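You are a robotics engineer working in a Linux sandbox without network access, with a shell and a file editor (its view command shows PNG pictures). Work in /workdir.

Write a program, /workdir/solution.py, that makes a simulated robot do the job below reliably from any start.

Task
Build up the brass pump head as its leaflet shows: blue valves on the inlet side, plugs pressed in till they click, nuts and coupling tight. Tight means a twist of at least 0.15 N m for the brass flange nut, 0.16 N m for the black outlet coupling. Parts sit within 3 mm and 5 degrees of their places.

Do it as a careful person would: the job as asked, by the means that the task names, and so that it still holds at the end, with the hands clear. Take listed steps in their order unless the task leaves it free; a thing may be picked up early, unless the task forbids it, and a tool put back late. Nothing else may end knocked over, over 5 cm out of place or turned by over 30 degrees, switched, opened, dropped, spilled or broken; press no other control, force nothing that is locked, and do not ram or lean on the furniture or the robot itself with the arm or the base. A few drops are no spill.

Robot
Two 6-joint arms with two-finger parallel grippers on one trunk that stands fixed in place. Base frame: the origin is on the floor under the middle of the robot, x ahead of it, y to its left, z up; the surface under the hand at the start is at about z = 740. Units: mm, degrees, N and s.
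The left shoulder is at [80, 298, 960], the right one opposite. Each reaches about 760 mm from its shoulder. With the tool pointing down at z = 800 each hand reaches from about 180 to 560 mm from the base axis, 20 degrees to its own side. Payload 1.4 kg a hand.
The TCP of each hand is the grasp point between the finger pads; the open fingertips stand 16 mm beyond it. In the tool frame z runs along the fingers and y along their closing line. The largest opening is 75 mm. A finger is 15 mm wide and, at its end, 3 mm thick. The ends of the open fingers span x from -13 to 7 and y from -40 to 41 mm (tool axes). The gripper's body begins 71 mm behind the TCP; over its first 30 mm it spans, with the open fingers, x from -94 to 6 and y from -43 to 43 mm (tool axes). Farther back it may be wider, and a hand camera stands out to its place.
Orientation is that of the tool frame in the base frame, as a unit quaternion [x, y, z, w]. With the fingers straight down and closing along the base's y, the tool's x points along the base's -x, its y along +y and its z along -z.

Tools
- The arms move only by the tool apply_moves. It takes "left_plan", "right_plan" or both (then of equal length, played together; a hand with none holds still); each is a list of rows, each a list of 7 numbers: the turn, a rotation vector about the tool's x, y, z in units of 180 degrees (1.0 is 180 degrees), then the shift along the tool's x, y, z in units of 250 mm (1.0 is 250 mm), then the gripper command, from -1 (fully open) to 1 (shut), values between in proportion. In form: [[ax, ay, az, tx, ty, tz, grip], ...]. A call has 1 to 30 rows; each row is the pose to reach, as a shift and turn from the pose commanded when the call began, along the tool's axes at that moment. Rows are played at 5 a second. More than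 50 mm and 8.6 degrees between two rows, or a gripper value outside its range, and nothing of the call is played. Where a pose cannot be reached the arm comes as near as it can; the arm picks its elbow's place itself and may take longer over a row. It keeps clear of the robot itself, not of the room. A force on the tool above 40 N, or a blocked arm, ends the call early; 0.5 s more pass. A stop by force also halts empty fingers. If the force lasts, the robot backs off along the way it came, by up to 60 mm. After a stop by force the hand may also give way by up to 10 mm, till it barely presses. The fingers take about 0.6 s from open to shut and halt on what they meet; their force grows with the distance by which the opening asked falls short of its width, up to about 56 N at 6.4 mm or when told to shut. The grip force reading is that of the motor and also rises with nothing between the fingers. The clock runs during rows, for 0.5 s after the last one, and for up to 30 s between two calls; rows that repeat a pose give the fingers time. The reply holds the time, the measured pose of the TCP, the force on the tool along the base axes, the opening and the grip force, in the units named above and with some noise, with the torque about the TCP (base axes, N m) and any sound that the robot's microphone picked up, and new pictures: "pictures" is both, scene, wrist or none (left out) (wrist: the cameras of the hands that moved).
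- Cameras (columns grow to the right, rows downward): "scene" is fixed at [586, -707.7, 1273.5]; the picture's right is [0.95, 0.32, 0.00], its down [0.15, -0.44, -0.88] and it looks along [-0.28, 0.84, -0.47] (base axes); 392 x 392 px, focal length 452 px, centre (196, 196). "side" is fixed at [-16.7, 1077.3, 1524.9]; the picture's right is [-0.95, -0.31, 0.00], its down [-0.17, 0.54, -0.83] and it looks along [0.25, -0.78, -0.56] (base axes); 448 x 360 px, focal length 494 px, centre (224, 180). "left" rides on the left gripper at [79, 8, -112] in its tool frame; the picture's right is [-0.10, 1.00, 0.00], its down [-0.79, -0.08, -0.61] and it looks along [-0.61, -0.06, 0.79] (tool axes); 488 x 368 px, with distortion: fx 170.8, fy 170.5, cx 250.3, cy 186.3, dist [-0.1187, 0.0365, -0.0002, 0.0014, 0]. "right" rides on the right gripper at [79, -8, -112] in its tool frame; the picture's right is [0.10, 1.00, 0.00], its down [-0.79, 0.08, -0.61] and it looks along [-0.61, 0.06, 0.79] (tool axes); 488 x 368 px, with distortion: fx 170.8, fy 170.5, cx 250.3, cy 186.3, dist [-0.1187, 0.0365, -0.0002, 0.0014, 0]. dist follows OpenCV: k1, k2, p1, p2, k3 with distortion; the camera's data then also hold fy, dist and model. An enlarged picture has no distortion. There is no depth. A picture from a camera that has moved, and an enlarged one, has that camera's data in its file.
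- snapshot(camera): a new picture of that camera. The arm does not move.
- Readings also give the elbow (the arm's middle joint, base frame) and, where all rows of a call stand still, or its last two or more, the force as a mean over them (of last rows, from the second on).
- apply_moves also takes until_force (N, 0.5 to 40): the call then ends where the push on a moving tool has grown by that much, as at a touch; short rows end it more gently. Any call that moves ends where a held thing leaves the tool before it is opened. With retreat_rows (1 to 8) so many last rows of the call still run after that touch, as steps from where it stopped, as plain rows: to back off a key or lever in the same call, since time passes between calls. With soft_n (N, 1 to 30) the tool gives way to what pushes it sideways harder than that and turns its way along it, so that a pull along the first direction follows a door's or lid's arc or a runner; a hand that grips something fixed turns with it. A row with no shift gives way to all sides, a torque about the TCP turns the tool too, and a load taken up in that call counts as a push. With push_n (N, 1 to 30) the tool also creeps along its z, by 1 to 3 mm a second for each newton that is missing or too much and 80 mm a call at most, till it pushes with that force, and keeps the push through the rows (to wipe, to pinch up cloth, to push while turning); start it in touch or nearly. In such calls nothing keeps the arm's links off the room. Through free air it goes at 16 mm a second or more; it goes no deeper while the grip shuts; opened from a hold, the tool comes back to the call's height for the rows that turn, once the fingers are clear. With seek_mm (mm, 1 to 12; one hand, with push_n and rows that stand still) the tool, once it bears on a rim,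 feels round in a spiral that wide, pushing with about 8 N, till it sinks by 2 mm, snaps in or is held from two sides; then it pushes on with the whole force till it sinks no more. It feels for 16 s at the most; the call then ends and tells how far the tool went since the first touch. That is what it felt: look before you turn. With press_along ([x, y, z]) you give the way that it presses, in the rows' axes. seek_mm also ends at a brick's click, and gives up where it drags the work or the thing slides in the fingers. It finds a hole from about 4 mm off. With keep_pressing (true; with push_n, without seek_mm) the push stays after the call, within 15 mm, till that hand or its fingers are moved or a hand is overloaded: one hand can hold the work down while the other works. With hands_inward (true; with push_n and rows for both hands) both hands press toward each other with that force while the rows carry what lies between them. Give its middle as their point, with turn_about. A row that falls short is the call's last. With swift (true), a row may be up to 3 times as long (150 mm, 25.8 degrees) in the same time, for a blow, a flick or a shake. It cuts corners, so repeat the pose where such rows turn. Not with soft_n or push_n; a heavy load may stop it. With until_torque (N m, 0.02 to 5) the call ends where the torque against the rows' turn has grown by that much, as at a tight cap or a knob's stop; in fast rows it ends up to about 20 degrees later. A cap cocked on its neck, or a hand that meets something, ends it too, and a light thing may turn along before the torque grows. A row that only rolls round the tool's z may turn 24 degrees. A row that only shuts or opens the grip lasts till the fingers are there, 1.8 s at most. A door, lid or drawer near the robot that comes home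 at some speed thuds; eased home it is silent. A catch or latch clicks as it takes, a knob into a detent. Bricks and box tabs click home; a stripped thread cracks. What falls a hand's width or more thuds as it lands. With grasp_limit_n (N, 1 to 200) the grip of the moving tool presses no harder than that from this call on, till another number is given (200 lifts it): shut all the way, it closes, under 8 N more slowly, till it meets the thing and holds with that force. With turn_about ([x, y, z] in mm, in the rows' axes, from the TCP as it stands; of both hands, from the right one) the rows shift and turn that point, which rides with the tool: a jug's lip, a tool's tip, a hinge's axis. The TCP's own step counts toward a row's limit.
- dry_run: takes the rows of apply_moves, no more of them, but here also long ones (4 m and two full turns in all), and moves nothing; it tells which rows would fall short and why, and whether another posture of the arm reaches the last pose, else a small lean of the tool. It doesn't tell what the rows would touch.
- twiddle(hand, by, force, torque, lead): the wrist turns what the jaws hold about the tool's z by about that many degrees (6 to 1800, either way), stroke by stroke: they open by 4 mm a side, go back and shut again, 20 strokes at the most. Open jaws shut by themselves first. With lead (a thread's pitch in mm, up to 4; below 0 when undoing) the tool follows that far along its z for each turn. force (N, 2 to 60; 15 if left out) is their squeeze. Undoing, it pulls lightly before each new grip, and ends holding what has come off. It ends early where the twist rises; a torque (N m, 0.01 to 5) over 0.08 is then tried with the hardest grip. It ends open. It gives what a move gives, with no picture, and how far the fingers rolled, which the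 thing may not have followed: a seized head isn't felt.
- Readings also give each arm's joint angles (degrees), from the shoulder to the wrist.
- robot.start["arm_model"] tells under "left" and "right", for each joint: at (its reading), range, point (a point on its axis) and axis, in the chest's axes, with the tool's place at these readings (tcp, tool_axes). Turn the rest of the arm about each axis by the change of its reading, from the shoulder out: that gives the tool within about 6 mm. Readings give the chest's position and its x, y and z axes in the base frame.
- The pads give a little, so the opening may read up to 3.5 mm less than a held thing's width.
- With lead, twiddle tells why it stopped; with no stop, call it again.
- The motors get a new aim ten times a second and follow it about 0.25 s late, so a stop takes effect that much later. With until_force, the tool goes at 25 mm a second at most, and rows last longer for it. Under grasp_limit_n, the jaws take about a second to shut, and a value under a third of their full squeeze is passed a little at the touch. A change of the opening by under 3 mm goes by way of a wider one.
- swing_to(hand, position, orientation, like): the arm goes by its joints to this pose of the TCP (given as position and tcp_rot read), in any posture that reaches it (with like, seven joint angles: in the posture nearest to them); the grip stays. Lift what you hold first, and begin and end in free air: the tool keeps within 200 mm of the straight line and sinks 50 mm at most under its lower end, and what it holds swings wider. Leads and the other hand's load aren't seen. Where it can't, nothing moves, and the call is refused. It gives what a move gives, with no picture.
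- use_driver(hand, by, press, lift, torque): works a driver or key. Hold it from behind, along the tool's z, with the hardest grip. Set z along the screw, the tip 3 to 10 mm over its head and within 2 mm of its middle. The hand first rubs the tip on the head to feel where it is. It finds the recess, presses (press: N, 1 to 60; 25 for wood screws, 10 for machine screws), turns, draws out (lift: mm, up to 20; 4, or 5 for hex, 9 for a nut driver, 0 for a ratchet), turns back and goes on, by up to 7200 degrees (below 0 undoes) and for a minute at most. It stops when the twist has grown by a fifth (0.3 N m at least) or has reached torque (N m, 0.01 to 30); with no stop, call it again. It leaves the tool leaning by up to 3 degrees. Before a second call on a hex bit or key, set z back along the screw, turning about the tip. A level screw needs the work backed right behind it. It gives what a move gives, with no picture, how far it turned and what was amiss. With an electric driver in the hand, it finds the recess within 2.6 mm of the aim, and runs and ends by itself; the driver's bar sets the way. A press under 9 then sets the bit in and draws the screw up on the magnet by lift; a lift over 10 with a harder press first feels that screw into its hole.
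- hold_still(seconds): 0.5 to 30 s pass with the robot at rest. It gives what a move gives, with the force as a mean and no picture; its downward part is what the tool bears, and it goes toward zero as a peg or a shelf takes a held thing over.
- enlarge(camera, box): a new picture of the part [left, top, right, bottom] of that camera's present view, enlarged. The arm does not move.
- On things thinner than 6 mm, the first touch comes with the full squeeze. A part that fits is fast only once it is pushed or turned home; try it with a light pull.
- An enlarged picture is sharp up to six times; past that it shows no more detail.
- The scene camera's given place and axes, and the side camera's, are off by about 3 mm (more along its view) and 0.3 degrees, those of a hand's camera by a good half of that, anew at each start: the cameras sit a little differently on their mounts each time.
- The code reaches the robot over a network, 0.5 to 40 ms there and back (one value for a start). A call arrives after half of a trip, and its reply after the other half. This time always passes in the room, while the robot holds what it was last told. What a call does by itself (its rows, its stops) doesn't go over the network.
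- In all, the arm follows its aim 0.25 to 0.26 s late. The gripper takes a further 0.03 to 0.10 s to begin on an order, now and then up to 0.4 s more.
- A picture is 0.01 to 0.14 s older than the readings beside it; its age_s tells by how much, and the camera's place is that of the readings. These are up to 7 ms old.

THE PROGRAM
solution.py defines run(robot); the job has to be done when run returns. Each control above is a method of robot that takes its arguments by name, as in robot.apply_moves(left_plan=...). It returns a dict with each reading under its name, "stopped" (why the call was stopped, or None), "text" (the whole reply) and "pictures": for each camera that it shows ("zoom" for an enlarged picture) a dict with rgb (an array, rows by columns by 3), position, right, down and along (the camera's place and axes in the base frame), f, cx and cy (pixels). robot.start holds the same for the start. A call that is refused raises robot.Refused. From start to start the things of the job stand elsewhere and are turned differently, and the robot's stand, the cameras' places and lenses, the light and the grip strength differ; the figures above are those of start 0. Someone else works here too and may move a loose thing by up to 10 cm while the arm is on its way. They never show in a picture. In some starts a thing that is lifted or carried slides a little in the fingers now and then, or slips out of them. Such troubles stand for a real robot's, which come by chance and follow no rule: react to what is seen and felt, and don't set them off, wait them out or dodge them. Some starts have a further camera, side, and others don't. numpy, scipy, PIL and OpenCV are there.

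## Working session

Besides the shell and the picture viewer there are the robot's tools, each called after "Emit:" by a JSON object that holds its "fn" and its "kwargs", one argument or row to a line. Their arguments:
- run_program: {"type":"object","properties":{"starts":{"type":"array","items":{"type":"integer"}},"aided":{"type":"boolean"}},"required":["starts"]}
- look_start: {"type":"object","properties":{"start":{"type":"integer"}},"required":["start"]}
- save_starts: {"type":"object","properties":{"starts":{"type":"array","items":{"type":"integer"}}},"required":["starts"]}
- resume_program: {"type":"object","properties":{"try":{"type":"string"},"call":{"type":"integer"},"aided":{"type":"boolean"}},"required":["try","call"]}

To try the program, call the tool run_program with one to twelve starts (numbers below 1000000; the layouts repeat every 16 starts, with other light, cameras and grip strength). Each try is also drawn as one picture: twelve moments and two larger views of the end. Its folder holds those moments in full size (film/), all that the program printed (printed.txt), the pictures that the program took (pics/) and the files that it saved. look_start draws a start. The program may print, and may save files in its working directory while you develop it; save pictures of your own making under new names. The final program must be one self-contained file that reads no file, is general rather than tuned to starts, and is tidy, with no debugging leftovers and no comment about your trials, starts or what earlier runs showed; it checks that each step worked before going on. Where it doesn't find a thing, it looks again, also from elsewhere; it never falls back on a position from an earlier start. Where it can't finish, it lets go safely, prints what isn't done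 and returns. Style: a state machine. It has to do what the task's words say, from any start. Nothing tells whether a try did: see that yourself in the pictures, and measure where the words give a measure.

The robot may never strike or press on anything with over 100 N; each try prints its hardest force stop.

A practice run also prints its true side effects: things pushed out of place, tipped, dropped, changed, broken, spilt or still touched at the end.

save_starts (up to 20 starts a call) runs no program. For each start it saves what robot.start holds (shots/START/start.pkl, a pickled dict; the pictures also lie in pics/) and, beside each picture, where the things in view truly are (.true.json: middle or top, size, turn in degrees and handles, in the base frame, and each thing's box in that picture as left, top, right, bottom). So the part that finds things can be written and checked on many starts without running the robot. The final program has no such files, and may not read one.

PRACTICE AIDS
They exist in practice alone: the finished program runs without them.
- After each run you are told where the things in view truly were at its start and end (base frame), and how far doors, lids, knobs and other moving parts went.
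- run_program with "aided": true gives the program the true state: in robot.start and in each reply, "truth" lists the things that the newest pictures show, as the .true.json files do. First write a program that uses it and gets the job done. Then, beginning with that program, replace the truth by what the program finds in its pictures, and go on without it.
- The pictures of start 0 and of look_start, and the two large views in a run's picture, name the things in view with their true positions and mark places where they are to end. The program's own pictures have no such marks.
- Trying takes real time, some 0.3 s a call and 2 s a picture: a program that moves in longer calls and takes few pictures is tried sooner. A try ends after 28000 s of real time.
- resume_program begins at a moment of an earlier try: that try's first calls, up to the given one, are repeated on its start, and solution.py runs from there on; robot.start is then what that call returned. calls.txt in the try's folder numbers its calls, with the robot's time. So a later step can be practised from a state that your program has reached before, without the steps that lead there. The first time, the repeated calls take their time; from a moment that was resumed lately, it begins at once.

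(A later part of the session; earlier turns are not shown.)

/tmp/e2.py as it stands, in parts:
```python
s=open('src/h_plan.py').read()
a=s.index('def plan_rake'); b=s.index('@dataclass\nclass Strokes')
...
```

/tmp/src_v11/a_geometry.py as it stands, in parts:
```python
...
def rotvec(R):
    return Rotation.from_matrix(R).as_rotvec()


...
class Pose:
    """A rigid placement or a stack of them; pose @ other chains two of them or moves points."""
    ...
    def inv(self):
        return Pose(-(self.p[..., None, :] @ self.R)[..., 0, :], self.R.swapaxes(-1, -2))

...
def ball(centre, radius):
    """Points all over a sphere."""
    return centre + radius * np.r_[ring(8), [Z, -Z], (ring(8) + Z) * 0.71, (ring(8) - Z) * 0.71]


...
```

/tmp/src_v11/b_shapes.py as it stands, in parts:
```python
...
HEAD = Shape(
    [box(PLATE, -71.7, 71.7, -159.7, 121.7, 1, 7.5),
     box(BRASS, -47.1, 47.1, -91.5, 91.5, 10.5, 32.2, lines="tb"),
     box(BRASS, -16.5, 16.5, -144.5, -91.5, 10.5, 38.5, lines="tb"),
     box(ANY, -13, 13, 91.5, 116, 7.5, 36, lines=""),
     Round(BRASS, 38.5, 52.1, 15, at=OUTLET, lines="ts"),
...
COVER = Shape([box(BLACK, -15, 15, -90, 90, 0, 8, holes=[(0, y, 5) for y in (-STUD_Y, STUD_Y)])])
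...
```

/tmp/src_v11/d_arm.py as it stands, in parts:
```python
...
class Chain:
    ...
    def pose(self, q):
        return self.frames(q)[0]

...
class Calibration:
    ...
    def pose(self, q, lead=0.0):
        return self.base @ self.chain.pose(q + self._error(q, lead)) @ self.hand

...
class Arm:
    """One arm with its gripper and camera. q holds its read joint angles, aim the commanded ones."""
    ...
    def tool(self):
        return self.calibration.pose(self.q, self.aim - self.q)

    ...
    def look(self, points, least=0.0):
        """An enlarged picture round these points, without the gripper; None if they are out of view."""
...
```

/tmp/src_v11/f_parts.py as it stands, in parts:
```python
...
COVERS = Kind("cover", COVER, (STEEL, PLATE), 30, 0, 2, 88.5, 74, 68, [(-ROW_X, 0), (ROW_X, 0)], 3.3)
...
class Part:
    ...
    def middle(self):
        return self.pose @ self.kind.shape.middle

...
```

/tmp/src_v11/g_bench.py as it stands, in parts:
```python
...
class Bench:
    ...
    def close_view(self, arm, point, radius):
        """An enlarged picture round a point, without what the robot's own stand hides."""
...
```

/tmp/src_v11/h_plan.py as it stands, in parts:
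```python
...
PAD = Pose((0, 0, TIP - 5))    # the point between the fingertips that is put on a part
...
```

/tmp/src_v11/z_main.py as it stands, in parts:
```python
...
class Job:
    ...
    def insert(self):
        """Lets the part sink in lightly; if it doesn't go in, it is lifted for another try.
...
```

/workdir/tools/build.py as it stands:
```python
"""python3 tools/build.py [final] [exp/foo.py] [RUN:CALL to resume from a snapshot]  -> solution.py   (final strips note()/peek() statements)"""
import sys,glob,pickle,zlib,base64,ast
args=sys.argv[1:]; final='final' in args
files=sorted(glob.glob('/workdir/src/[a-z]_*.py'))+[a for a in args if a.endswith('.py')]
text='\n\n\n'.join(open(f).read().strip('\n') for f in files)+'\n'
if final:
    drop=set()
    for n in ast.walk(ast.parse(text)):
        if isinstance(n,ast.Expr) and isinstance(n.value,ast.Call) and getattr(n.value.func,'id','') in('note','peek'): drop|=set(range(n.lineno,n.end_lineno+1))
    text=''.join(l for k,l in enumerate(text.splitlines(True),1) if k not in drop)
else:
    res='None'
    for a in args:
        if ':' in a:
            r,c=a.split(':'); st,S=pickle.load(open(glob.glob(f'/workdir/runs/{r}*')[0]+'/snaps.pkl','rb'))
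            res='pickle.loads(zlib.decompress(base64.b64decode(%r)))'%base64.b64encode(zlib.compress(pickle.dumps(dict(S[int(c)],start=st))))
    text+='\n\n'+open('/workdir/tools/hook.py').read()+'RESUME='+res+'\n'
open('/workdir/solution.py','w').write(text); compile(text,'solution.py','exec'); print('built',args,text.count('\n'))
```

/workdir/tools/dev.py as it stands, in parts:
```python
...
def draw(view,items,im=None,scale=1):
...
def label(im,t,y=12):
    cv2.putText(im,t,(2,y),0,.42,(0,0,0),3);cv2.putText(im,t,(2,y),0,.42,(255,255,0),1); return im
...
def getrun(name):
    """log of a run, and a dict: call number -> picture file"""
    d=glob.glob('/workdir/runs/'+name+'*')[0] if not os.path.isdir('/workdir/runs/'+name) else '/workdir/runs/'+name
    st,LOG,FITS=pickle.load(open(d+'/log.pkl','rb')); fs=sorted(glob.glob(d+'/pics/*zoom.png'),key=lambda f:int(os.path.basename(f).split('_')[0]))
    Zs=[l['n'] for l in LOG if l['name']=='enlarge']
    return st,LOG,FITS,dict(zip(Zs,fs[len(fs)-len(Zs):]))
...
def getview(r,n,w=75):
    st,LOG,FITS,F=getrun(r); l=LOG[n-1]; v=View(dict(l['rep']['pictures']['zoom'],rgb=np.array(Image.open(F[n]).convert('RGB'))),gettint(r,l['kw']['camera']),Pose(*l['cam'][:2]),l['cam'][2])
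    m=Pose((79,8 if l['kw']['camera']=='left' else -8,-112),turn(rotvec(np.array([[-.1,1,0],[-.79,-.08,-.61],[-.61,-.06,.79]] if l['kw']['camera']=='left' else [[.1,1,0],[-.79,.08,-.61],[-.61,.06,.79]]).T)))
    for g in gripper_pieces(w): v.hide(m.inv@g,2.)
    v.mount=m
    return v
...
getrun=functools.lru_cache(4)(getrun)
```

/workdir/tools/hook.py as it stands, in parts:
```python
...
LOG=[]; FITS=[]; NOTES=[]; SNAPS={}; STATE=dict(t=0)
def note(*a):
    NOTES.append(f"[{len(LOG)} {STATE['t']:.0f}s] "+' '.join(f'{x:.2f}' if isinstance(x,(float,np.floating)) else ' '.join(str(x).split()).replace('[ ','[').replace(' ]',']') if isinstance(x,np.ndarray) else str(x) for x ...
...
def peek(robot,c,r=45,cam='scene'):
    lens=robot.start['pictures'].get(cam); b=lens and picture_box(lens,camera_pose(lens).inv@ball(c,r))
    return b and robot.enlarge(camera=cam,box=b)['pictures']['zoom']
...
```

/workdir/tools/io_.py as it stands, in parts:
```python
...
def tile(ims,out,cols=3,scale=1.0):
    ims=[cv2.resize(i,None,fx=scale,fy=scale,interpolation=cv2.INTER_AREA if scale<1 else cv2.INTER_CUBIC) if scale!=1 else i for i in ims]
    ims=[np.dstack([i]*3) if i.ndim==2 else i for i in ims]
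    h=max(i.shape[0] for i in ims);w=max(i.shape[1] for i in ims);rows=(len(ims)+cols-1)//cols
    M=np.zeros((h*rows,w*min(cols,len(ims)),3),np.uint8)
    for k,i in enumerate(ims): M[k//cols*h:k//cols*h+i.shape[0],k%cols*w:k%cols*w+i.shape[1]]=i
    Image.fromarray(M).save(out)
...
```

```bash
cd /workdir && sed -n '/^class View/,$p' src/c_vision.py
```

```text
class View:
    """An undistorted picture; pose is where its camera is believed to be, doubt the covariance."""

    def __init__(self, picture, tint, pose=None, doubt=spread(3, 0.3)):
        self.pose, self.doubt = camera_pose(picture) if pose is None else pose, doubt
        self.f, self.centre = picture["f"], np.array([picture["cx"], picture["cy"]]) - 0.5
        self.rgb = np.asarray(picture["rgb"], np.float32)
        self.size = np.array(self.rgb.shape[1::-1])
        self.tone = np.log(cv2.GaussianBlur(self.rgb, (0, 0), 0.7) + 60)
        self.hidden, self.screens = np.zeros(self.rgb.shape[:2], np.uint8), []
        self.stuff = self._sort_colours(tint)

    def _sort_colours(self, tint):
        """How well each pixel suits each stuff; tint is the hue that the mat has in this camera."""
        hue = hues(self.rgb)
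        green, warm, light = np.moveaxis(hue - mat_hue(hue, tint, [(0.03, 0.05)]) + MAT_HUE * X, 2, 0)
        greenish = above(green, 0.07, 0.02)
        cool, hot = above(-warm, 0.085, 0.03), above(warm, 0.11, 0.04)
        blue, red = above(-warm, 0.25, 0.05), above(-green, 0.14, 0.05) * hot
        yellow = above(green, 0.1 * warm, 0.03)
        paint = above(green, 0.65 * warm, 0.03) * above(warm, 0.35, 0.05) * above(light, 0.1, 0.1)
        plate, grey = cool * (1 - blue) * above(green, -0.025, 0.02), (1 - greenish) * (1 - hot)
        dark = np.maximum(grey * (1 - plate) * above(-light, -0.6, 0.15), (1 - hot) * above(-light, 0.7, 0.12))
        return np.dstack([greenish * (1 - cool) * (1 - hot), plate, hot * yellow * (1 - paint), red, blue,
                          dark * (1 - blue), grey * above(warm, -0.12, 0.03), hot * (1 - yellow) * (1 - red),
                          np.zeros_like(light)]).astype(np.float32)

    def expect(self, place, covariance):
        """Where a thing should be in the camera's frame, with the camera's doubt added to its own."""
        pose = self.pose.inv @ place
        return pose, covariance + pose.inv.adjoint @ self.doubt @ pose.inv.adjoint.T

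    def pixels(self, points):
        """Pixels of points given in the camera's frame."""
        return points[..., :2] / np.maximum(points[..., 2:], 1.0) * self.f + self.centre

    def rays(self, pixels):
        flat = (pixels - self.centre) / self.f
        return unit(np.concatenate([flat, np.ones_like(flat[..., :1])], -1))

    def on_level(self, pixels, z):
        """The points at height z that these pixels show."""
        rays = self.rays(np.asarray(pixels, float)) @ self.pose.R.T
        return self.pose.p + rays * (z - self.pose.p[2]) / np.minimum(rays[..., 2:], -1e-3)

    def hide(self, corners, margin=3.0):
        """Leaves out what a convex body (in the camera's frame) covers."""
        hull = cv2.convexHull(np.clip(self.pixels(corners), -8000, 8000).astype(np.int32))
        cv2.fillConvexPoly(self.hidden, hull, 1)
        width = round(2 * margin * self.f / max(corners[:, 2].max(), 100.0))
        cv2.polylines(self.hidden, [hull], True, 1, max(1, width))

    def unscreened(self, points):
        """Which points (in the camera's frame) lie behind none of the shapes put up as screens."""
        free = np.ones(len(points), bool)
        for shape, place in self.screens:
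            camera = place.inv @ self.pose
            free &= shape.cast(camera.p, unit(points) @ camera.R.T)[0] > norm(points, axis=1) - 0.8
        return free

    def index(self, pixels, border=0):
        """Row and column of pixels, and whether the picture shows them."""
        at = np.rint(pixels).astype(int)
        inside = ((at >= border) & (at < self.size - border)).all(-1)
        at = np.clip(at, 0, self.size - 1)
        return at[..., 1], at[..., 0], inside & (self.hidden[at[..., 1], at[..., 0]] == 0)


@dataclass
class Fit:
    """A shape's pose in a camera's frame, what the picture told of it, and how well it suits."""
    pose: Pose
    information: np.ndarray
    pull: np.ndarray
    support: float
    count: int


def probes(shape, pose, count=700, rim=6.0):
    """Points on a shape and just outside its outline, with the stuff that each should show."""
    eye = pose.inv.p
    ahead = unit(shape.middle - eye)
    across = np.linalg.svd(ahead[None])[2][1:]
    to_corners = shape.corners - eye
    flat = np.clip(to_corners @ across.T / np.maximum(to_corners @ ahead, 1.0)[:, None], -1.5, 1.5)
    depth = norm(shape.middle - eye)
    middle, size, angle = cv2.minAreaRect(flat.astype(np.float32))
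    size = np.array(size) + 2 * rim / depth
    step = math.sqrt(size.prod() / count)
    grid = np.stack(np.meshgrid(*(np.linspace(-s / 2, s / 2, round(s / step)) for s in size)), -1)
    rays = unit(ahead + (grid.reshape(-1, 2) @ turn(Z * angle * DEG)[:2, :2].T + middle) @ across)
    distance, stuff = shape.cast(eye, rays)
    return eye + rays * np.where(np.isfinite(distance), distance, depth)[:, None], stuff


def colour_scores(view, pose, twists, points, stuff):
    """For each twist of the pose, how well the probes show their stuffs, from -1 to 1."""
    moved = points @ (pose.R @ turn(twists[:, 3:])).transpose(0, 2, 1) + (pose @ twists[:, :3])[:, None]
    row, column, shown = view.index(view.pixels(moved))
    outside = stuff == MAT
    main = np.bincount(stuff[~outside], minlength=ANY)[:ANY].argmax()
    suits = np.where(outside, view.stuff[row, column, MAT] - view.stuff[row, column, main],
                     2 * view.stuff[row, column, stuff] - 1) * shown
    inside = ~outside & (stuff != ANY)
    return suits @ (0.6 * inside / max(inside.sum(), 1) + 0.4 * outside / max(outside.sum(), 1))


def fit_colours(view, shape, pose, covariance, rounds=7, samples=160):
    """Searches round a pose for the one whose colours suit best; gives it with its score."""
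    random = np.random.default_rng(0)
    scale = np.linalg.cholesky(covariance)
    mean, root, best = np.zeros(6), np.eye(6), np.zeros(6)
    for k in range(rounds):
        if k in (0, rounds // 2):
            points, stuff = probes(shape, pose.twisted(scale @ mean))
        tries = np.r_[[best, mean], mean + random.standard_normal((samples * (1 if k else 3), 6)) @ root.T]
        scores = colour_scores(view, pose, tries @ scale.T, points, stuff)
        order = np.argsort(0.002 * (tries ** 2).sum(1) - scores)
        elite = tries[order[:samples // 8]]
        best, mean = elite[0], elite.mean(0)
        root = np.linalg.cholesky(1.2 * np.cov(elite.T) + 0.1 * root @ root.T)
    return pose.twisted(scale @ mean), scores[order[0]]


def visible_edges(view, shape, pose):
    """Edge points that the picture should show, their normals in it, and the stuff on each side."""
    eye = pose.inv.p
    step = max(4 * norm(shape.middle - eye) / view.f, shape.radius / 55)
    points, tangents = shape.edges(eye, min(step, shape.radius / 8))
    seen = pose @ points
    keep = view.index(view.pixels(seen), 4)[2] & (seen[:, 2] > 20) & view.unscreened(seen)
    keep[keep] = shape.cast(eye, unit(points[keep] - eye))[0] > norm(points[keep] - eye, axis=1) - 0.8
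    points, tangents = points[keep], tangents[keep]
    pixels = view.pixels(pose @ points)
    along = unit(view.pixels(pose @ (points + 0.1 * tangents)) - pixels)
    normals = np.c_[-along[:, 1], along[:, 0]]
    aside = normals * np.maximum(2.0, 0.8 * view.f / seen[keep, 2:])
    sides = [shape.cast(eye, view.rays(pixels + s * aside) @ pose.R)[1] for s in (-1, 1)]
    return points, pixels, normals, sides


def edge_candidates(view, pixels, normals, sides, reach, most=4):
    """Offsets along each normal at which the picture has a likely edge, and their weights."""
    offsets = np.arange(-reach - 1, reach + 1.1, 0.5)
    line = pixels[:, None] + normals[:, None] * offsets[:, None]
    along = np.c_[normals[:, 1], -normals[:, 0]][:, None]
    tone = sum(cv2.remap(view.tone, (line + along * t).astype(np.float32), None, cv2.INTER_CUBIC,
                         borderMode=cv2.BORDER_REPLICATE) for t in (-1.5, 0, 1.5)) / 3
    slope = np.gradient(tone, 0.5, axis=1)
    grey = slope.mean(2, keepdims=True)
    strength = norm(grey + 2 * (slope - grey), axis=2)
    before, here, after = strength[:, :-2], strength[:, 1:-1], strength[:, 2:]
    place = offsets[1:-1] + 0.25 * (after - before) / np.maximum(2 * here - before - after, 1e-6)
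    near, far = (view.index(line[:, 1:-1] + normals[:, None] * s)[:2] for s in (-2.5, 2.5))
    a, b = sides[0][:, None], sides[1][:, None]
    change = view.stuff[(*near, a)] - view.stuff[(*far, a)] + view.stuff[(*far, b)] - view.stuff[(*near, b)]
    suits = np.where(a == b, 0.6, 0.15 + np.clip(change, 0, 0.85))
    weight = ((here > before) & (here >= after)) * suits * here ** 2 / (here ** 2 + 0.06 ** 2)
    top = np.argsort(-weight, axis=1)[:, :most]
    return np.clip(np.take_along_axis(place, top, 1), -99, 99), np.take_along_axis(weight, top, 1)


def fit_edges(view, shape, start, prior, covariance, widths=((5, 3, 2, 1.5), (1.5, 1, 1))):
    """Draws a shape's edges onto the picture's, from the pose start and held by a prior.

    The shape may swell a little as a seventh unknown, so that its size isn't taken for distance.
    """
    pose, stiffness = start, np.eye(7) / 0.15 ** 2
    stiffness[:6, :6] = np.linalg.inv(covariance)
    for stage in widths:
        points, pixels, normals, sides = visible_edges(view, shape, pose)
        if len(points) < 12:
            return Fit(start, np.zeros((6, 6)), np.zeros(6), 0.0, 0)
        places, weights = edge_candidates(view, pixels, normals, sides, 2.5 * stage[0])
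        seen = pose @ points
        push = np.c_[normals, -(normals * seen[:, :2]).sum(1) / seen[:, 2]] * view.f / seen[:, 2:] @ pose.R
        jacobian = np.c_[push, np.cross(points, push), (push * (points - shape.middle)).sum(1) / shape.radius]
        step, back = np.zeros(7), np.r_[pose.twist_to(prior), 0]
        for width in np.repeat(stage, 3):
            likely = weights * np.exp(-0.5 * ((places - (jacobian @ step)[:, None]) / width) ** 2)
            total = likely.sum(1)
            target = (likely * places).sum(1) / (total + 1e-9)
            trust = total / (total + 0.15)
            weighted = jacobian.T * trust * min(1.0, 100 / len(points)) / width
            information = weighted @ jacobian
            step = np.linalg.solve(information + stiffness, weighted @ target + stiffness @ back)
        pose = pose.twisted(step[:6])
    information -= np.outer(information[6], information[6]) / (information[6, 6] + stiffness[6, 6])
    pull = weighted @ (target - jacobian @ step)
    return Fit(pose, information[:6, :6], pull[:6], trust.mean(), len(points))


def surprise(prior, covariance, pose):
    """The squared distance of a pose from a prior, in units of its spread."""
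    move = prior.twist_to(pose)
    return move @ np.linalg.solve(covariance, move)


def fit_shape(view, shape, prior, covariance):
    """Fits edges both from the prior and from where the colours suit, and gives the better fit."""
    starts = (prior, fit_colours(view, shape, prior, covariance)[0])
    return max((fit_edges(view, shape, start, prior, covariance) for start in starts), key=lambda fit: fit.support)
```

```bash
cd /workdir && cat > exp/x15.py <<'E'
CAP=260
_init=Job.__init__
def _i(j,r):
    _init(j,r); j.steps=[s for s in j.steps if s.kind is COVERS]
Job.__init__=_i
_plans=Job.plans
def _p(j,parts):
    yield from _plans(j,sorted(parts,key=lambda p:p.middle[0])[:1])
Job.plans=_p
def _c(j): print('got it'); return None
Job.carry=_c
_glide=Arm.glide
def _g(a,tool,speed=.3,rest=0):
    j=STATE['job']; on=STATE['state'] in('grasp','drag') and rest
    if on:
        note('HOVERPIC',j.plan.part.pose.p,rotvec(j.plan.part.pose.R))
        a.look(j.bench.head@HEAD.corners); v=j.bench.close_view(a,j.plan.part.middle,115); LOG[-1]['hov']=(j.plan.part.pose.p,j.plan.part.pose.R,cv2.imencode('.png',v.hidden)[1],j.plan.tool.p,j.plan.tool.R)
    _glide(a,tool,speed,rest)
    if on:
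        note('DOWN',a.tool.p-tool.p,a.force)
        for c in ('scene','side'): peek(j.robot,a.tool.p,70,c)
        a.look(ball(a.tool@PAD.p,50))
Arm.glide=_g
E
python3 tools/build.py exp/x15.py
```

```text
built ['exp/x15.py'] 2296
```

Emit:
{"fn": "run_program", "kwargs": {
  "starts": [191,175,95,127,173,125,189,185,201,92,172,110],
  "aided": true
}}

```text
start 191: the program ran to its end; ended at 200 s after 160 calls; force stops 0; side effects: ph cover1 is still touched; picture: runs/036_start191/film.png
truly, at the start (base frame, mm): blue check valve middle [454.0, 222.0, 755.0], turned 20.0 degrees; blue check valve middle [496.0, 140.0, 755.0], turned -171.0 degrees; blue check valve middle [275.0, 159.0, 755.0], turned 153.0 degrees; black valve cover middle [192.0, -155.0, 754.0], turned -78.0 degrees; red check valve middle [281.0, 221.0, 755.0], turned -55.0 degrees; red check valve middle [513.0, -39.0, 755.0], turned -163.0 degrees; red check valve middle [214.0, 7.0, 755.0], turned -90.0 degrees; black valve cover middle [282.0, -142.0, 756.0], turned -81.0 degrees; large jetter middle [284.0, -402.0, 753.0], turned -13.0 degrees; valve plug middle [292.0, 87.0, 750.0], turned -118.0 degrees; valve plug middle [590.0, 112.0, 750.0], turned -152.0 degrees; valve plug middle [348.0, 55.0, 750.0], turned 162.0 degrees; brass flange nut middle [462.0, -369.0, 747.0], turned -4.0 degrees; brass flange nut middle [205.0, -422.0, 747.0], turned -39.0 degrees; valve plug middle [522.0, -90.0, 750.0], turned -51.0 degrees; valve plug middle [279.0, 19.0, 750.0], turned 151.0 degrees
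truly, at the end (base frame, mm): blue check valve middle [454.0, 222.0, 755.0], turned 20.0 degrees; blue check valve middle [496.0, 140.0, 755.0], turned -171.0 degrees; blue check valve middle [275.0, 159.0, 755.0], turned 153.0 degrees; black valve cover middle [159.0, -155.0, 744.0], turned -87.0 degrees; red check valve middle [281.0, 221.0, 755.0], turned -55.0 degrees; red check valve middle [513.0, -39.0, 755.0], turned -163.0 degrees; red check valve middle [214.0, 7.0, 755.0], turned -90.0 degrees; black valve cover middle [280.0, -142.0, 799.0], turned -81.0 degrees; large jetter middle [284.0, -402.0, 753.0], turned -13.0 degrees; valve plug middle [292.0, 87.0, 750.0], turned -118.0 degrees; valve plug middle [590.0, 112.0, 750.0], turned -152.0 degrees; valve plug middle [348.0, 55.0, 750.0], turned 162.0 degrees; brass flange nut middle [462.0, -369.0, 747.0], turned -4.0 degrees; brass flange nut middle [205.0, -422.0, 747.0], turned -39.0 degrees; valve plug middle [522.0, -90.0, 750.0], turned -51.0 degrees; valve plug middle [279.0, 19.0, 750.0], turned 151.0 degrees
GRASP: the fingers didn't close on the cover
APPROACH: the cover doesn't lie as it did
got it
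calls 160 sim 200 real 371 cpu 57

start 175: the program ran to its end; ended at 145 s after 120 calls; force stops 0; side effects: ph cover0 is still touched; picture: runs/036_start175/film.png
truly, at the start (base frame, mm): blue check valve middle [454.0, 222.0, 755.0], turned 20.0 degrees; blue check valve middle [496.0, 140.0, 755.0], turned -171.0 degrees; blue check valve middle [275.0, 159.0, 755.0], turned 153.0 degrees; black valve cover middle [192.0, -155.0, 754.0], turned -78.0 degrees; red check valve middle [281.0, 221.0, 755.0], turned -55.0 degrees; red check valve middle [513.0, -39.0, 755.0], turned -163.0 degrees; red check valve middle [214.0, 7.0, 755.0], turned -90.0 degrees; black valve cover middle [282.0, -142.0, 756.0], turned -81.0 degrees; large jetter middle [284.0, -402.0, 753.0], turned -13.0 degrees; valve plug middle [292.0, 87.0, 750.0], turned -118.0 degrees; valve plug middle [590.0, 112.0, 750.0], turned -152.0 degrees; valve plug middle [348.0, 55.0, 750.0], turned 162.0 degrees; brass flange nut middle [462.0, -369.0, 747.0], turned -4.0 degrees; brass flange nut middle [205.0, -422.0, 747.0], turned -39.0 degrees; valve plug middle [522.0, -90.0, 750.0], turned -51.0 degrees; valve plug middle [279.0, 19.0, 750.0], turned 151.0 degrees
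truly, at the end (base frame, mm): blue check valve middle [454.0, 222.0, 755.0], turned 20.0 degrees; blue check valve middle [496.0, 140.0, 755.0], turned -171.0 degrees; blue check valve middle [275.0, 159.0, 755.0], turned 153.0 degrees; black valve cover middle [205.0, -252.0, 789.0], turned -70.0 degrees; red check valve middle [281.0, 221.0, 755.0], turned -55.0 degrees; red check valve middle [513.0, -39.0, 755.0], turned -163.0 degrees; red check valve middle [214.0, 7.0, 755.0], turned -90.0 degrees; black valve cover middle [282.0, -142.0, 756.0], turned -81.0 degrees; large jetter middle [284.0, -402.0, 753.0], turned -13.0 degrees; valve plug middle [292.0, 87.0, 750.0], turned -118.0 degrees; valve plug middle [590.0, 112.0, 750.0], turned -152.0 degrees; valve plug middle [348.0, 55.0, 750.0], turned 162.0 degrees; brass flange nut middle [462.0, -369.0, 747.0], turned -4.0 degrees; brass flange nut middle [205.0, -422.0, 747.0], turned -39.0 degrees; valve plug middle [522.0, -90.0, 750.0], turned -51.0 degrees; valve plug middle [279.0, 19.0, 750.0], turned 151.0 degrees
GRASP: the fingers didn't close on the cover
got it
calls 120 sim 145 real 291 cpu 45

start 95: the program ran to its end; ended at 116 s after 107 calls; force stops 0; side effects: ph cover1 is still touched; picture: runs/036_start95/film.png
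truly, at the start (base frame, mm): blue check valve middle [454.0, 222.0, 755.0], turned 20.0 degrees; blue check valve middle [496.0, 140.0, 755.0], turned -171.0 degrees; blue check valve middle [275.0, 159.0, 755.0], turned 153.0 degrees; black valve cover middle [192.0, -155.0, 754.0], turned -78.0 degrees; red check valve middle [281.0, 221.0, 755.0], turned -55.0 degrees; red check valve middle [513.0, -39.0, 755.0], turned -163.0 degrees; red check valve middle [214.0, 7.0, 755.0], turned -90.0 degrees; black valve cover middle [282.0, -142.0, 756.0], turned -81.0 degrees; large jetter middle [284.0, -402.0, 753.0], turned -13.0 degrees; valve plug middle [292.0, 87.0, 750.0], turned -118.0 degrees; valve plug middle [590.0, 112.0, 750.0], turned -152.0 degrees; valve plug middle [348.0, 55.0, 750.0], turned 162.0 degrees; brass flange nut middle [462.0, -369.0, 747.0], turned -4.0 degrees; brass flange nut middle [205.0, -422.0, 747.0], turned -39.0 degrees; valve plug middle [522.0, -90.0, 750.0], turned -51.0 degrees; valve plug middle [279.0, 19.0, 750.0], turned 151.0 degrees
truly, at the end (base frame, mm): blue check valve middle [454.0, 222.0, 755.0], turned 20.0 degrees; blue check valve middle [496.0, 140.0, 755.0], turned -171.0 degrees; blue check valve middle [275.0, 159.0, 755.0], turned 153.0 degrees; black valve cover middle [177.0, -153.0, 744.0], turned -83.0 degrees; red check valve middle [281.0, 221.0, 755.0], turned -55.0 degrees; red check valve middle [513.0, -39.0, 755.0], turned -163.0 degrees; red check valve middle [214.0, 7.0, 755.0], turned -90.0 degrees; black valve cover middle [283.0, -142.0, 799.0], turned -81.0 degrees; large jetter middle [284.0, -402.0, 753.0], turned -13.0 degrees; valve plug middle [292.0, 87.0, 750.0],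 turned -118.0 degrees; valve plug middle [590.0, 112.0, 750.0], turned -152.0 degrees; valve plug middle [348.0, 55.0, 750.0], turned 162.0 degrees; brass flange nut middle [462.0, -369.0, 747.0], turned -4.0 degrees; brass flange nut middle [205.0, -422.0, 747.0], turned -39.0 degrees; valve plug middle [522.0, -90.0, 750.0], turned -51.0 degrees; valve plug middle [279.0, 19.0, 750.0], turned 151.0 degrees
GRASP: the fingers didn't close on the cover
got it
calls 107 sim 116 real 263 cpu 43

start 127: the program ran to its end; ended at 121 s after 102 calls; force stops 0; side effects: ph cover0 is still touched; picture: runs/036_start127/film.png
truly, at the start (base frame, mm): blue check valve middle [454.0, 222.0, 755.0], turned 20.0 degrees; blue check valve middle [496.0, 140.0, 755.0], turned -171.0 degrees; blue check valve middle [275.0, 159.0, 755.0], turned 153.0 degrees; black valve cover middle [192.0, -155.0, 754.0], turned -78.0 degrees; red check valve middle [281.0, 221.0, 755.0], turned -55.0 degrees; red check valve middle [513.0, -39.0, 755.0], turned -163.0 degrees; red check valve middle [214.0, 7.0, 755.0], turned -90.0 degrees; black valve cover middle [282.0, -142.0, 756.0], turned -81.0 degrees; large jetter middle [284.0, -402.0, 753.0], turned -13.0 degrees; valve plug middle [292.0, 87.0, 750.0], turned -118.0 degrees; valve plug middle [590.0, 112.0, 750.0], turned -152.0 degrees; valve plug middle [348.0, 55.0, 750.0], turned 162.0 degrees; brass flange nut middle [462.0, -369.0, 747.0], turned -4.0 degrees; brass flange nut middle [205.0, -422.0, 747.0], turned -39.0 degrees; valve plug middle [522.0, -90.0, 750.0], turned -51.0 degrees; valve plug middle [279.0, 19.0, 750.0], turned 151.0 degrees
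truly, at the end (base frame, mm): blue check valve middle [454.0, 222.0, 755.0], turned 20.0 degrees; blue check valve middle [496.0, 140.0, 755.0], turned -171.0 degrees; blue check valve middle [275.0, 159.0, 755.0], turned 153.0 degrees; black valve cover middle [208.0, -258.0, 789.0], turned -68.0 degrees; red check valve middle [281.0, 221.0, 755.0], turned -55.0 degrees; red check valve middle [513.0, -39.0, 755.0], turned -163.0 degrees; red check valve middle [214.0, 7.0, 755.0], turned -90.0 degrees; black valve cover middle [282.0, -142.0, 756.0], turned -81.0 degrees; large jetter middle [284.0, -402.0, 753.0], turned -13.0 degrees; valve plug middle [292.0, 87.0, 750.0], turned -118.0 degrees; valve plug middle [590.0, 112.0, 750.0], turned -152.0 degrees; valve plug middle [348.0, 55.0, 750.0], turned 162.0 degrees; brass flange nut middle [462.0, -369.0, 747.0], turned -4.0 degrees; brass flange nut middle [205.0, -422.0, 747.0], turned -39.0 degrees; valve plug middle [522.0, -90.0, 750.0], turned -51.0 degrees; valve plug middle [279.0, 19.0, 750.0], turned 151.0 degrees
got it
calls 102 sim 121 real 266 cpu 42

start 173: the program ran to its end; ended at 166 s after 135 calls; force stops 0; side effects: ph cover0 is still touched; picture: runs/036_start173/film.png
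truly, at the start (base frame, mm): blue check valve middle [435.0, 230.0, 755.0], turned 12.0 degrees; blue check valve middle [518.0, 3.0, 755.0], turned 116.0 degrees; blue check valve middle [228.0, 119.0, 755.0], turned 119.0 degrees; black valve cover middle [202.0, -111.0, 756.0], turned -97.0 degrees; red check valve middle [389.0, 46.0, 755.0], turned -43.0 degrees; red check valve middle [280.0, 40.0, 755.0], turned 178.0 degrees; red check valve middle [175.0, 162.0, 755.0], turned 42.0 degrees; black valve cover middle [285.0, -141.0, 756.0], turned -95.0 degrees; large jetter middle [373.0, -365.0, 753.0], turned 82.0 degrees; valve plug middle [300.0, 132.0, 750.0], turned 84.0 degrees; valve plug middle [489.0, -120.0, 750.0], turned 29.0 degrees; valve plug middle [339.0, 80.0, 750.0], turned 71.0 degrees; brass flange nut middle [531.0, -206.0, 747.0], turned -22.0 degrees; brass flange nut middle [455.0, -352.0, 747.0], turned 78.0 degrees; valve plug middle [492.0, 55.0, 750.0], turned -77.0 degrees; valve plug middle [431.0, 122.0, 750.0], turned 145.0 degrees
truly, at the end (base frame, mm): blue check valve middle [435.0, 230.0, 755.0], turned 12.0 degrees; blue check valve middle [518.0, 3.0, 755.0], turned 116.0 degrees; blue check valve middle [228.0, 119.0, 755.0], turned 119.0 degrees; black valve cover middle [212.0, 2.0, 784.0], turned -110.0 degrees; red check valve middle [389.0, 46.0, 755.0], turned -43.0 degrees; red check valve middle [301.0, 76.0, 755.0], turned 179.0 degrees; red check valve middle [175.0, 162.0, 755.0], turned 42.0 degrees; black valve cover middle [285.0, -141.0, 756.0], turned -95.0 degrees; large jetter middle [373.0, -365.0, 753.0], turned 82.0 degrees; valve plug middle [300.0, 132.0, 750.0], turned 84.0 degrees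; valve plug middle [489.0, -120.0, 750.0], turned 29.0 degrees; valve plug middle [339.0, 80.0, 750.0], turned 71.0 degrees; brass flange nut middle [531.0, -206.0, 747.0], turned -22.0 degrees; brass flange nut middle [455.0, -352.0, 747.0], turned 78.0 degrees; valve plug middle [492.0, 55.0, 750.0], turned -77.0 degrees; valve plug middle [431.0, 122.0, 750.0], turned 145.0 degrees
GRASP: the fingers didn't close on the cover
got it
calls 135 sim 166 real 323 cpu 47

start 125: the program ran to its end; ended at 279 s after 208 calls; force stops 0; side effects: none; picture: runs/036_start125/film.png
truly, at the start (base frame, mm): blue check valve middle [435.0, 230.0, 755.0], turned 12.0 degrees; blue check valve middle [518.0, 3.0, 755.0], turned 116.0 degrees; blue check valve middle [228.0, 119.0, 755.0], turned 119.0 degrees; black valve cover middle [202.0, -111.0, 756.0], turned -97.0 degrees; red check valve middle [389.0, 46.0, 755.0], turned -43.0 degrees; red check valve middle [280.0, 40.0, 755.0], turned 178.0 degrees; red check valve middle [175.0, 162.0, 755.0], turned 42.0 degrees; black valve cover middle [285.0, -141.0, 756.0], turned -95.0 degrees; large jetter middle [373.0, -365.0, 753.0], turned 82.0 degrees; valve plug middle [300.0, 132.0, 750.0], turned 84.0 degrees; valve plug middle [489.0, -120.0, 750.0], turned 29.0 degrees; valve plug middle [339.0, 80.0, 750.0], turned 71.0 degrees; brass flange nut middle [531.0, -206.0, 747.0], turned -22.0 degrees; brass flange nut middle [455.0, -352.0, 747.0], turned 78.0 degrees; valve plug middle [492.0, 55.0, 750.0], turned -77.0 degrees; valve plug middle [431.0, 122.0, 750.0], turned 145.0 degrees
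truly, at the end (base frame, mm): blue check valve middle [435.0, 230.0, 755.0], turned 12.0 degrees; blue check valve middle [518.0, 3.0, 755.0], turned 116.0 degrees; blue check valve middle [228.0, 119.0, 755.0], turned 119.0 degrees; black valve cover middle [180.0, -73.0, 744.0], turned -89.0 degrees; red check valve middle [389.0, 46.0, 755.0], turned -43.0 degrees; red check valve middle [314.0, 53.0, 750.0], turned -15.0 degrees; red check valve middle [175.0, 162.0, 755.0], turned 42.0 degrees; black valve cover middle [285.0, -141.0, 756.0], turned -95.0 degrees; large jetter middle [373.0, -365.0, 753.0], turned 82.0 degrees; valve plug middle [300.0, 132.0, 750.0], turned 84.0 degrees; valve plug middle [489.0, -120.0, 750.0], turned 29.0 degrees; valve plug middle [339.0, 80.0, 750.0], turned 71.0 degrees; brass flange nut middle [531.0, -206.0, 747.0], turned -22.0 degrees; brass flange nut middle [455.0, -352.0, 747.0], turned 78.0 degrees; valve plug middle [492.0, 55.0, 750.0], turned -77.0 degrees; valve plug middle [431.0, 122.0, 750.0], turned 145.0 degrees
GRASP: the fingers didn't close on the cover
Not done: 2 x cover
calls 208 sim 280 real 468 cpu 82

start 189: the program ran to its end; ended at 79 s after 75 calls; force stops 0; side effects: ph cover0 is still touched; picture: runs/036_start189/film.png
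truly, at the start (base frame, mm): blue check valve middle [435.0, 230.0, 755.0], turned 12.0 degrees; blue check valve middle [518.0, 3.0, 755.0], turned 116.0 degrees; blue check valve middle [228.0, 119.0, 755.0], turned 119.0 degrees; black valve cover middle [202.0, -111.0, 756.0], turned -97.0 degrees; red check valve middle [389.0, 46.0, 755.0], turned -43.0 degrees; red check valve middle [280.0, 40.0, 755.0], turned 178.0 degrees; red check valve middle [175.0, 162.0, 755.0], turned 42.0 degrees; black valve cover middle [285.0, -141.0, 756.0], turned -95.0 degrees; large jetter middle [373.0, -365.0, 753.0], turned 82.0 degrees; valve plug middle [300.0, 132.0, 750.0], turned 84.0 degrees; valve plug middle [489.0, -120.0, 750.0], turned 29.0 degrees; valve plug middle [339.0, 80.0, 750.0], turned 71.0 degrees; brass flange nut middle [531.0, -206.0, 747.0], turned -22.0 degrees; brass flange nut middle [455.0, -352.0, 747.0], turned 78.0 degrees; valve plug middle [492.0, 55.0, 750.0], turned -77.0 degrees; valve plug middle [431.0, 122.0, 750.0], turned 145.0 degrees
truly, at the end (base frame, mm): blue check valve middle [435.0, 230.0, 755.0], turned 12.0 degrees; blue check valve middle [518.0, 3.0, 755.0], turned 116.0 degrees; blue check valve middle [228.0, 119.0, 755.0], turned 119.0 degrees; black valve cover middle [213.0, -112.0, 797.0], turned -97.0 degrees; red check valve middle [389.0, 46.0, 755.0], turned -43.0 degrees; red check valve middle [280.0, 40.0, 755.0], turned 178.0 degrees; red check valve middle [175.0, 162.0, 755.0], turned 42.0 degrees; black valve cover middle [285.0, -141.0, 756.0], turned -95.0 degrees; large jetter middle [373.0, -365.0, 753.0], turned 82.0 degrees; valve plug middle [300.0, 132.0, 750.0], turned 84.0 degrees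; valve plug middle [489.0, -120.0, 750.0], turned 29.0 degrees; valve plug middle [339.0, 80.0, 750.0], turned 71.0 degrees; brass flange nut middle [531.0, -206.0, 747.0], turned -22.0 degrees; brass flange nut middle [455.0, -352.0, 747.0], turned 78.0 degrees; valve plug middle [492.0, 55.0, 750.0], turned -77.0 degrees; valve plug middle [431.0, 122.0, 750.0], turned 145.0 degrees
got it
calls 75 sim 79 real 212 cpu 34

start 185: the program ran to its end; ended at 92 s after 84 calls; force stops 0; side effects: ph cover0 is still touched; picture: runs/036_start185/film.png
truly, at the start (base frame, mm): blue check valve middle [532.0, 166.0, 755.0], turned -62.0 degrees; blue check valve middle [524.0, 29.0, 755.0], turned -133.0 degrees; blue check valve middle [542.0, 84.0, 755.0], turned 57.0 degrees; black valve cover middle [205.0, -82.0, 752.0], turned -86.0 degrees; red check valve middle [299.0, 172.0, 755.0], turned 12.0 degrees; red check valve middle [277.0, 360.0, 755.0], turned 80.0 degrees; red check valve middle [191.0, 347.0, 755.0], turned 73.0 degrees; black valve cover middle [296.0, 18.0, 756.0], turned -87.0 degrees; large jetter middle [348.0, -152.0, 753.0], turned -60.0 degrees; valve plug middle [522.0, 245.0, 750.0], turned -11.0 degrees; valve plug middle [381.0, 267.0, 750.0], turned 145.0 degrees; valve plug middle [422.0, 368.0, 750.0], turned -49.0 degrees; brass flange nut middle [282.0, -200.0, 747.0], turned 23.0 degrees; brass flange nut middle [486.0, -241.0, 747.0], turned 175.0 degrees; valve plug middle [223.0, 122.0, 750.0], turned -21.0 degrees; valve plug middle [214.0, 185.0, 750.0], turned 67.0 degrees
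truly, at the end (base frame, mm): blue check valve middle [532.0, 166.0, 755.0], turned -62.0 degrees; blue check valve middle [524.0, 29.0, 755.0], turned -133.0 degrees; blue check valve middle [542.0, 84.0, 755.0], turned 57.0 degrees; black valve cover middle [212.0, -82.0, 791.0], turned -87.0 degrees; red check valve middle [299.0, 172.0, 755.0], turned 12.0 degrees; red check valve middle [277.0, 360.0, 755.0], turned 80.0 degrees; red check valve middle [191.0, 347.0, 755.0], turned 73.0 degrees; black valve cover middle [296.0, 18.0, 756.0], turned -87.0 degrees; large jetter middle [348.0, -152.0, 753.0], turned -60.0 degrees; valve plug middle [522.0, 245.0, 750.0], turned -11.0 degrees; valve plug middle [381.0, 267.0, 750.0], turned 145.0 degrees; valve plug middle [422.0, 368.0, 750.0], turned -49.0 degrees; brass flange nut middle [282.0, -200.0, 747.0], turned 23.0 degrees; brass flange nut middle [486.0, -241.0, 747.0], turned 175.0 degrees; valve plug middle [223.0, 122.0, 750.0], turned -21.0 degrees; valve plug middle [214.0, 185.0, 750.0], turned 67.0 degrees
got it
calls 84 sim 92 real 231 cpu 38

start 201: the program ran to its end; ended at 86 s after 82 calls; force stops 0; side effects: ph cover0 is still touched; picture: runs/036_start201/film.png
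truly, at the start (base frame, mm): blue check valve middle [532.0, 167.0, 755.0], turned -62.0 degrees; blue check valve middle [524.0, 30.0, 755.0], turned -133.0 degrees; blue check valve middle [542.0, 84.0, 755.0], turned 57.0 degrees; black valve cover middle [205.0, -82.0, 752.0], turned -86.0 degrees; red check valve middle [299.0, 172.0, 755.0], turned 12.0 degrees; red check valve middle [277.0, 360.0, 755.0], turned 80.0 degrees; red check valve middle [191.0, 347.0, 755.0], turned 73.0 degrees; black valve cover middle [296.0, 18.0, 756.0], turned -87.0 degrees; large jetter middle [348.0, -152.0, 753.0], turned -60.0 degrees; valve plug middle [522.0, 245.0, 750.0], turned -11.0 degrees; valve plug middle [381.0, 267.0, 750.0], turned 145.0 degrees; valve plug middle [422.0, 368.0, 750.0], turned -49.0 degrees; brass flange nut middle [282.0, -199.0, 747.0], turned 23.0 degrees; brass flange nut middle [486.0, -241.0, 747.0], turned 176.0 degrees; valve plug middle [223.0, 122.0, 750.0], turned -21.0 degrees; valve plug middle [214.0, 185.0, 750.0], turned 67.0 degrees
truly, at the end (base frame, mm): blue check valve middle [532.0, 167.0, 755.0], turned -62.0 degrees; blue check valve middle [524.0, 30.0, 755.0], turned -133.0 degrees; blue check valve middle [542.0, 84.0, 755.0], turned 57.0 degrees; black valve cover middle [214.0, -83.0, 791.0], turned -87.0 degrees; red check valve middle [299.0, 172.0, 755.0], turned 12.0 degrees; red check valve middle [277.0, 360.0, 755.0], turned 80.0 degrees; red check valve middle [191.0, 347.0, 755.0], turned 73.0 degrees; black valve cover middle [296.0, 18.0, 756.0], turned -87.0 degrees; large jetter middle [348.0, -152.0, 753.0], turned -60.0 degrees; valve plug middle [522.0, 245.0, 750.0], turned -11.0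 degrees; valve plug middle [381.0, 267.0, 750.0], turned 145.0 degrees; valve plug middle [422.0, 368.0, 750.0], turned -49.0 degrees; brass flange nut middle [282.0, -199.0, 747.0], turned 23.0 degrees; brass flange nut middle [486.0, -241.0, 747.0], turned 176.0 degrees; valve plug middle [223.0, 122.0, 750.0], turned -21.0 degrees; valve plug middle [214.0, 185.0, 750.0], turned 67.0 degrees
got it
calls 82 sim 86 real 222 cpu 37

start 92: the program ran to its end; ended at 282 s after 209 calls; force stops 0; side effects: none; picture: runs/036_start92/film.png
truly, at the start (base frame, mm): blue check valve middle [488.0, 357.0, 755.0], turned -152.0 degrees; blue check valve middle [272.0, 191.0, 755.0], turned 48.0 degrees; blue check valve middle [324.0, 363.0, 755.0], turned 128.0 degrees; black valve cover middle [173.0, 48.0, 744.0], turned -91.0 degrees; red check valve middle [573.0, 415.0, 755.0], turned 171.0 degrees; red check valve middle [343.0, 230.0, 755.0], turned 78.0 degrees; red check valve middle [238.0, 418.0, 755.0], turned -170.0 degrees; black valve cover middle [286.0, 55.0, 756.0], turned -94.0 degrees; large jetter middle [386.0, -124.0, 753.0], turned -58.0 degrees; valve plug middle [296.0, 260.0, 750.0], turned 94.0 degrees; valve plug middle [221.0, 204.0, 750.0], turned 77.0 degrees; valve plug middle [174.0, 289.0, 750.0], turned 23.0 degrees; brass flange nut middle [506.0, 27.0, 747.0], turned 66.0 degrees; brass flange nut middle [276.0, -238.0, 747.0], turned 136.0 degrees; valve plug middle [634.0, 281.0, 750.0], turned 33.0 degrees; valve plug middle [510.0, 88.0, 750.0], turned 138.0 degrees
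truly, at the end (base frame, mm): blue check valve middle [488.0, 357.0, 755.0], turned -152.0 degrees; blue check valve middle [272.0, 191.0, 755.0], turned 48.0 degrees; blue check valve middle [324.0, 363.0, 755.0], turned 128.0 degrees; black valve cover middle [224.0, -181.0, 744.0], turned -84.0 degrees; red check valve middle [573.0, 415.0, 755.0], turned 171.0 degrees; red check valve middle [343.0, 230.0, 755.0], turned 78.0 degrees; red check valve middle [238.0, 418.0, 755.0], turned -170.0 degrees; black valve cover middle [286.0, 55.0, 756.0], turned -94.0 degrees; large jetter middle [386.0, -124.0, 753.0], turned -58.0 degrees; valve plug middle [296.0, 260.0, 750.0], turned 94.0 degrees; valve plug middle [221.0, 204.0, 750.0], turned 77.0 degrees; valve plug middle [174.0, 289.0, 750.0], turned 23.0 degrees; brass flange nut middle [506.0, 27.0, 747.0], turned 66.0 degrees; brass flange nut middle [276.0, -238.0, 747.0], turned 136.0 degrees; valve plug middle [634.0, 281.0, 750.0], turned 33.0 degrees; valve plug middle [510.0, 88.0, 750.0], turned 138.0 degrees
Not done: 2 x cover
calls 209 sim 282 real 461 cpu 72

start 172: the program ran to its end; ended at 198 s after 151 calls; force stops 0; side effects: ph cover0 is still touched; picture: runs/036_start172/film.png
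truly, at the start (base frame, mm): blue check valve middle [488.0, 357.0, 755.0], turned -152.0 degrees; blue check valve middle [272.0, 191.0, 755.0], turned 48.0 degrees; blue check valve middle [324.0, 363.0, 755.0], turned 128.0 degrees; black valve cover middle [173.0, 48.0, 744.0], turned -91.0 degrees; red check valve middle [573.0, 415.0, 755.0], turned 171.0 degrees; red check valve middle [343.0, 230.0, 755.0], turned 78.0 degrees; red check valve middle [238.0, 418.0, 755.0], turned -170.0 degrees; black valve cover middle [286.0, 55.0, 756.0], turned -94.0 degrees; large jetter middle [386.0, -124.0, 753.0], turned -58.0 degrees; valve plug middle [296.0, 260.0, 750.0], turned 94.0 degrees; valve plug middle [221.0, 204.0, 750.0], turned 77.0 degrees; valve plug middle [174.0, 289.0, 750.0], turned 23.0 degrees; brass flange nut middle [506.0, 27.0, 747.0], turned 66.0 degrees; brass flange nut middle [276.0, -238.0, 747.0], turned 136.0 degrees; valve plug middle [634.0, 281.0, 750.0], turned 33.0 degrees; valve plug middle [510.0, 88.0, 750.0], turned 138.0 degrees
truly, at the end (base frame, mm): blue check valve middle [488.0, 357.0, 755.0], turned -152.0 degrees; blue check valve middle [272.0, 191.0, 755.0], turned 48.0 degrees; blue check valve middle [324.0, 363.0, 755.0], turned 128.0 degrees; black valve cover middle [214.0, -77.0, 787.0], turned -81.0 degrees; red check valve middle [573.0, 415.0, 755.0], turned 171.0 degrees; red check valve middle [343.0, 230.0, 755.0], turned 78.0 degrees; red check valve middle [238.0, 418.0, 755.0], turned -170.0 degrees; black valve cover middle [286.0, 55.0, 756.0], turned -94.0 degrees; large jetter middle [386.0, -124.0, 753.0], turned -58.0 degrees; valve plug middle [296.0, 260.0, 750.0], turned 94.0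 degrees; valve plug middle [221.0, 204.0, 750.0], turned 77.0 degrees; valve plug middle [174.0, 289.0, 750.0], turned 23.0 degrees; brass flange nut middle [506.0, 27.0, 747.0], turned 66.0 degrees; brass flange nut middle [276.0, -238.0, 747.0], turned 136.0 degrees; valve plug middle [634.0, 281.0, 750.0], turned 33.0 degrees; valve plug middle [510.0, 88.0, 750.0], turned 138.0 degrees
got it
calls 151 sim 198 real 368 cpu 56

start 110: the program ran to its end; ended at 254 s after 197 calls; force stops 0; side effects: ph cover0 is still touched; picture: runs/036_start110/film.png
truly, at the start (base frame, mm): blue check valve middle [280.0, 353.0, 755.0], turned -80.0 degrees; blue check valve middle [377.0, 219.0, 755.0], turned 89.0 degrees; blue check valve middle [406.0, 372.0, 755.0], turned -47.0 degrees; black valve cover middle [189.0, 28.0, 751.0], turned -90.0 degrees; red check valve middle [204.0, 236.0, 755.0], turned -70.0 degrees; red check valve middle [470.0, 290.0, 755.0], turned 66.0 degrees; red check valve middle [575.0, 171.0, 755.0], turned -96.0 degrees; black valve cover middle [279.0, 14.0, 756.0], turned -78.0 degrees; large jetter middle [331.0, -265.0, 753.0], turned 16.0 degrees; valve plug middle [196.0, 296.0, 750.0], turned 178.0 degrees; valve plug middle [544.0, 309.0, 750.0], turned 95.0 degrees; valve plug middle [255.0, 191.0, 750.0], turned 71.0 degrees; brass flange nut middle [323.0, 217.0, 747.0], turned 59.0 degrees; brass flange nut middle [481.0, -217.0, 747.0], turned -85.0 degrees; valve plug middle [457.0, 360.0, 750.0], turned 44.0 degrees; valve plug middle [273.0, 282.0, 750.0], turned 17.0 degrees
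truly, at the end (base frame, mm): blue check valve middle [280.0, 353.0, 755.0], turned -80.0 degrees; blue check valve middle [377.0, 219.0, 755.0], turned 89.0 degrees; blue check valve middle [406.0, 372.0, 755.0], turned -47.0 degrees; black valve cover middle [236.0, 178.0, 789.0], turned -115.0 degrees; red check valve middle [217.0, 269.0, 755.0], turned -51.0 degrees; red check valve middle [470.0, 290.0, 755.0], turned 66.0 degrees; red check valve middle [575.0, 171.0, 755.0], turned -96.0 degrees; black valve cover middle [279.0, 14.0, 756.0], turned -78.0 degrees; large jetter middle [331.0, -265.0, 753.0], turned 16.0 degrees; valve plug middle [196.0, 296.0, 750.0], turned 178.0 degrees; valve plug middle [544.0, 309.0, 750.0], turned 95.0 degrees; valve plug middle [265.0, 189.0, 750.0], turned 64.0 degrees; brass flange nut middle [323.0, 217.0, 747.0], turned 59.0 degrees; brass flange nut middle [481.0, -217.0, 747.0], turned -85.0 degrees; valve plug middle [457.0, 360.0, 750.0], turned 44.0 degrees; valve plug middle [278.0, 283.0, 750.0], turned 17.0 degrees
got it
calls 197 sim 254 real 439 cpu 72
```

```bash
cd /workdir && cat > /tmp/g2.py <<'E'
from dev import *
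ims=[]
for s,k in [x.split(':') for x in sys.argv[2:]]:
    r=f'{sys.argv[1]}_start{s}'; st,LOG,FITS,F=getrun(r)
    l=[l for l in LOG if 'hov' in l][int(k)]; n=l['n']; v=getview(r,n)
    P=Pose(*l['hov'][:2])
    im=draw(v,[(COVER,v.pose.inv@P,(255,255,0))],((v.rgb/255)**.6*255).astype(np.uint8)); row=[im]
    m=n+1
    while LOG[m-1]['name']!='enlarge': m+=1
    while LOG[m-1]['name']=='enlarge': row.append((((np.array(Image.open(F[m]).convert('RGB'))/255.)**.55)*255).astype(np.uint8)); m+=1
    if len(row)==3: row.insert(2,row[1]*0)
    for im in row: ims.append(label(cv2.resize(im,(360,290),interpolation=cv2.INTER_AREA),f'{s}:{n}'))
tile(ims,'view/g2.png',4)
E
./py /tmp/g2.py 036 191:0 175:0 95:0 173:0 125:0; grep -h -E "DOWN|MISHAP" runs/036_start{191,175,95,173,125}/notes.txt | cut -c1-90
```

```text
[73 84s] DOWN [5.9 0.16 11.4] [1.8 -4.8 20.]
[78 87s] MISHAP the fingers didn't close on the cover
[93 112s] DOWN [3.96 0.9 -0.18] [1.4 -0.8 3.3]
[120 154s] DOWN [3.78 -1.12 -0.07] [0.1 -1.7 2.9]
[139 176s] MISHAP the cover doesn't lie as it did
[154 196s] DOWN [0.91 -1.36 1.66] [0.9 -1.1 2.9]
[71 81s] DOWN [6.15 0.2 9.87] [0.1 -5.6 20.6]
[76 83s] MISHAP the fingers didn't close on the cover
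[92 112s] DOWN [2.8 0.46 -0.37] [0.7 -1.7 2.9]
[114 140s] DOWN [3. -1.32 0.05] [-0.2 -0.8 2.9]
[81 90s] DOWN [6.08 0.8 8.16] [0.7 -6.4 16.2]
[86 92s] MISHAP the fingers didn't close on the cover
[101 112s] DOWN [1.68 0.14 1.09] [0.1 -1. 2.4]
[80 96s] DOWN [5.75 0.45 11.41] [3. 0.2 9.5]
[85 98s] MISHAP the fingers didn't close on the cover
[101 126s] DOWN [2.79 -0.57 0.55] [0.6 0. 3.1]
[129 163s] DOWN [1.53 1.43 1.52] [0.4 -0.1 4.3]
[72 78s] DOWN [2.46 -0.38 7.48] [0.5 -0.1 0.7]
[76 79s] MISHAP the fingers didn't close on the cover
[93 109s] DOWN [3.06 -1.06 0.39] [1.6 1.5 2.8]
[117 144s] DOWN [2.9 -1.22 0.59] [1.1 1.5 2.6]
[140 178s] DOWN [2.92 -1.26 0.61] [0.5 1.5 1.6]
[164 212s] DOWN [2.62 -2.6 0.79] [0.7 0.7 2.9]
[186 244s] DOWN [3.27 -1.03 0.48] [1.1 0.4 2.5]
```

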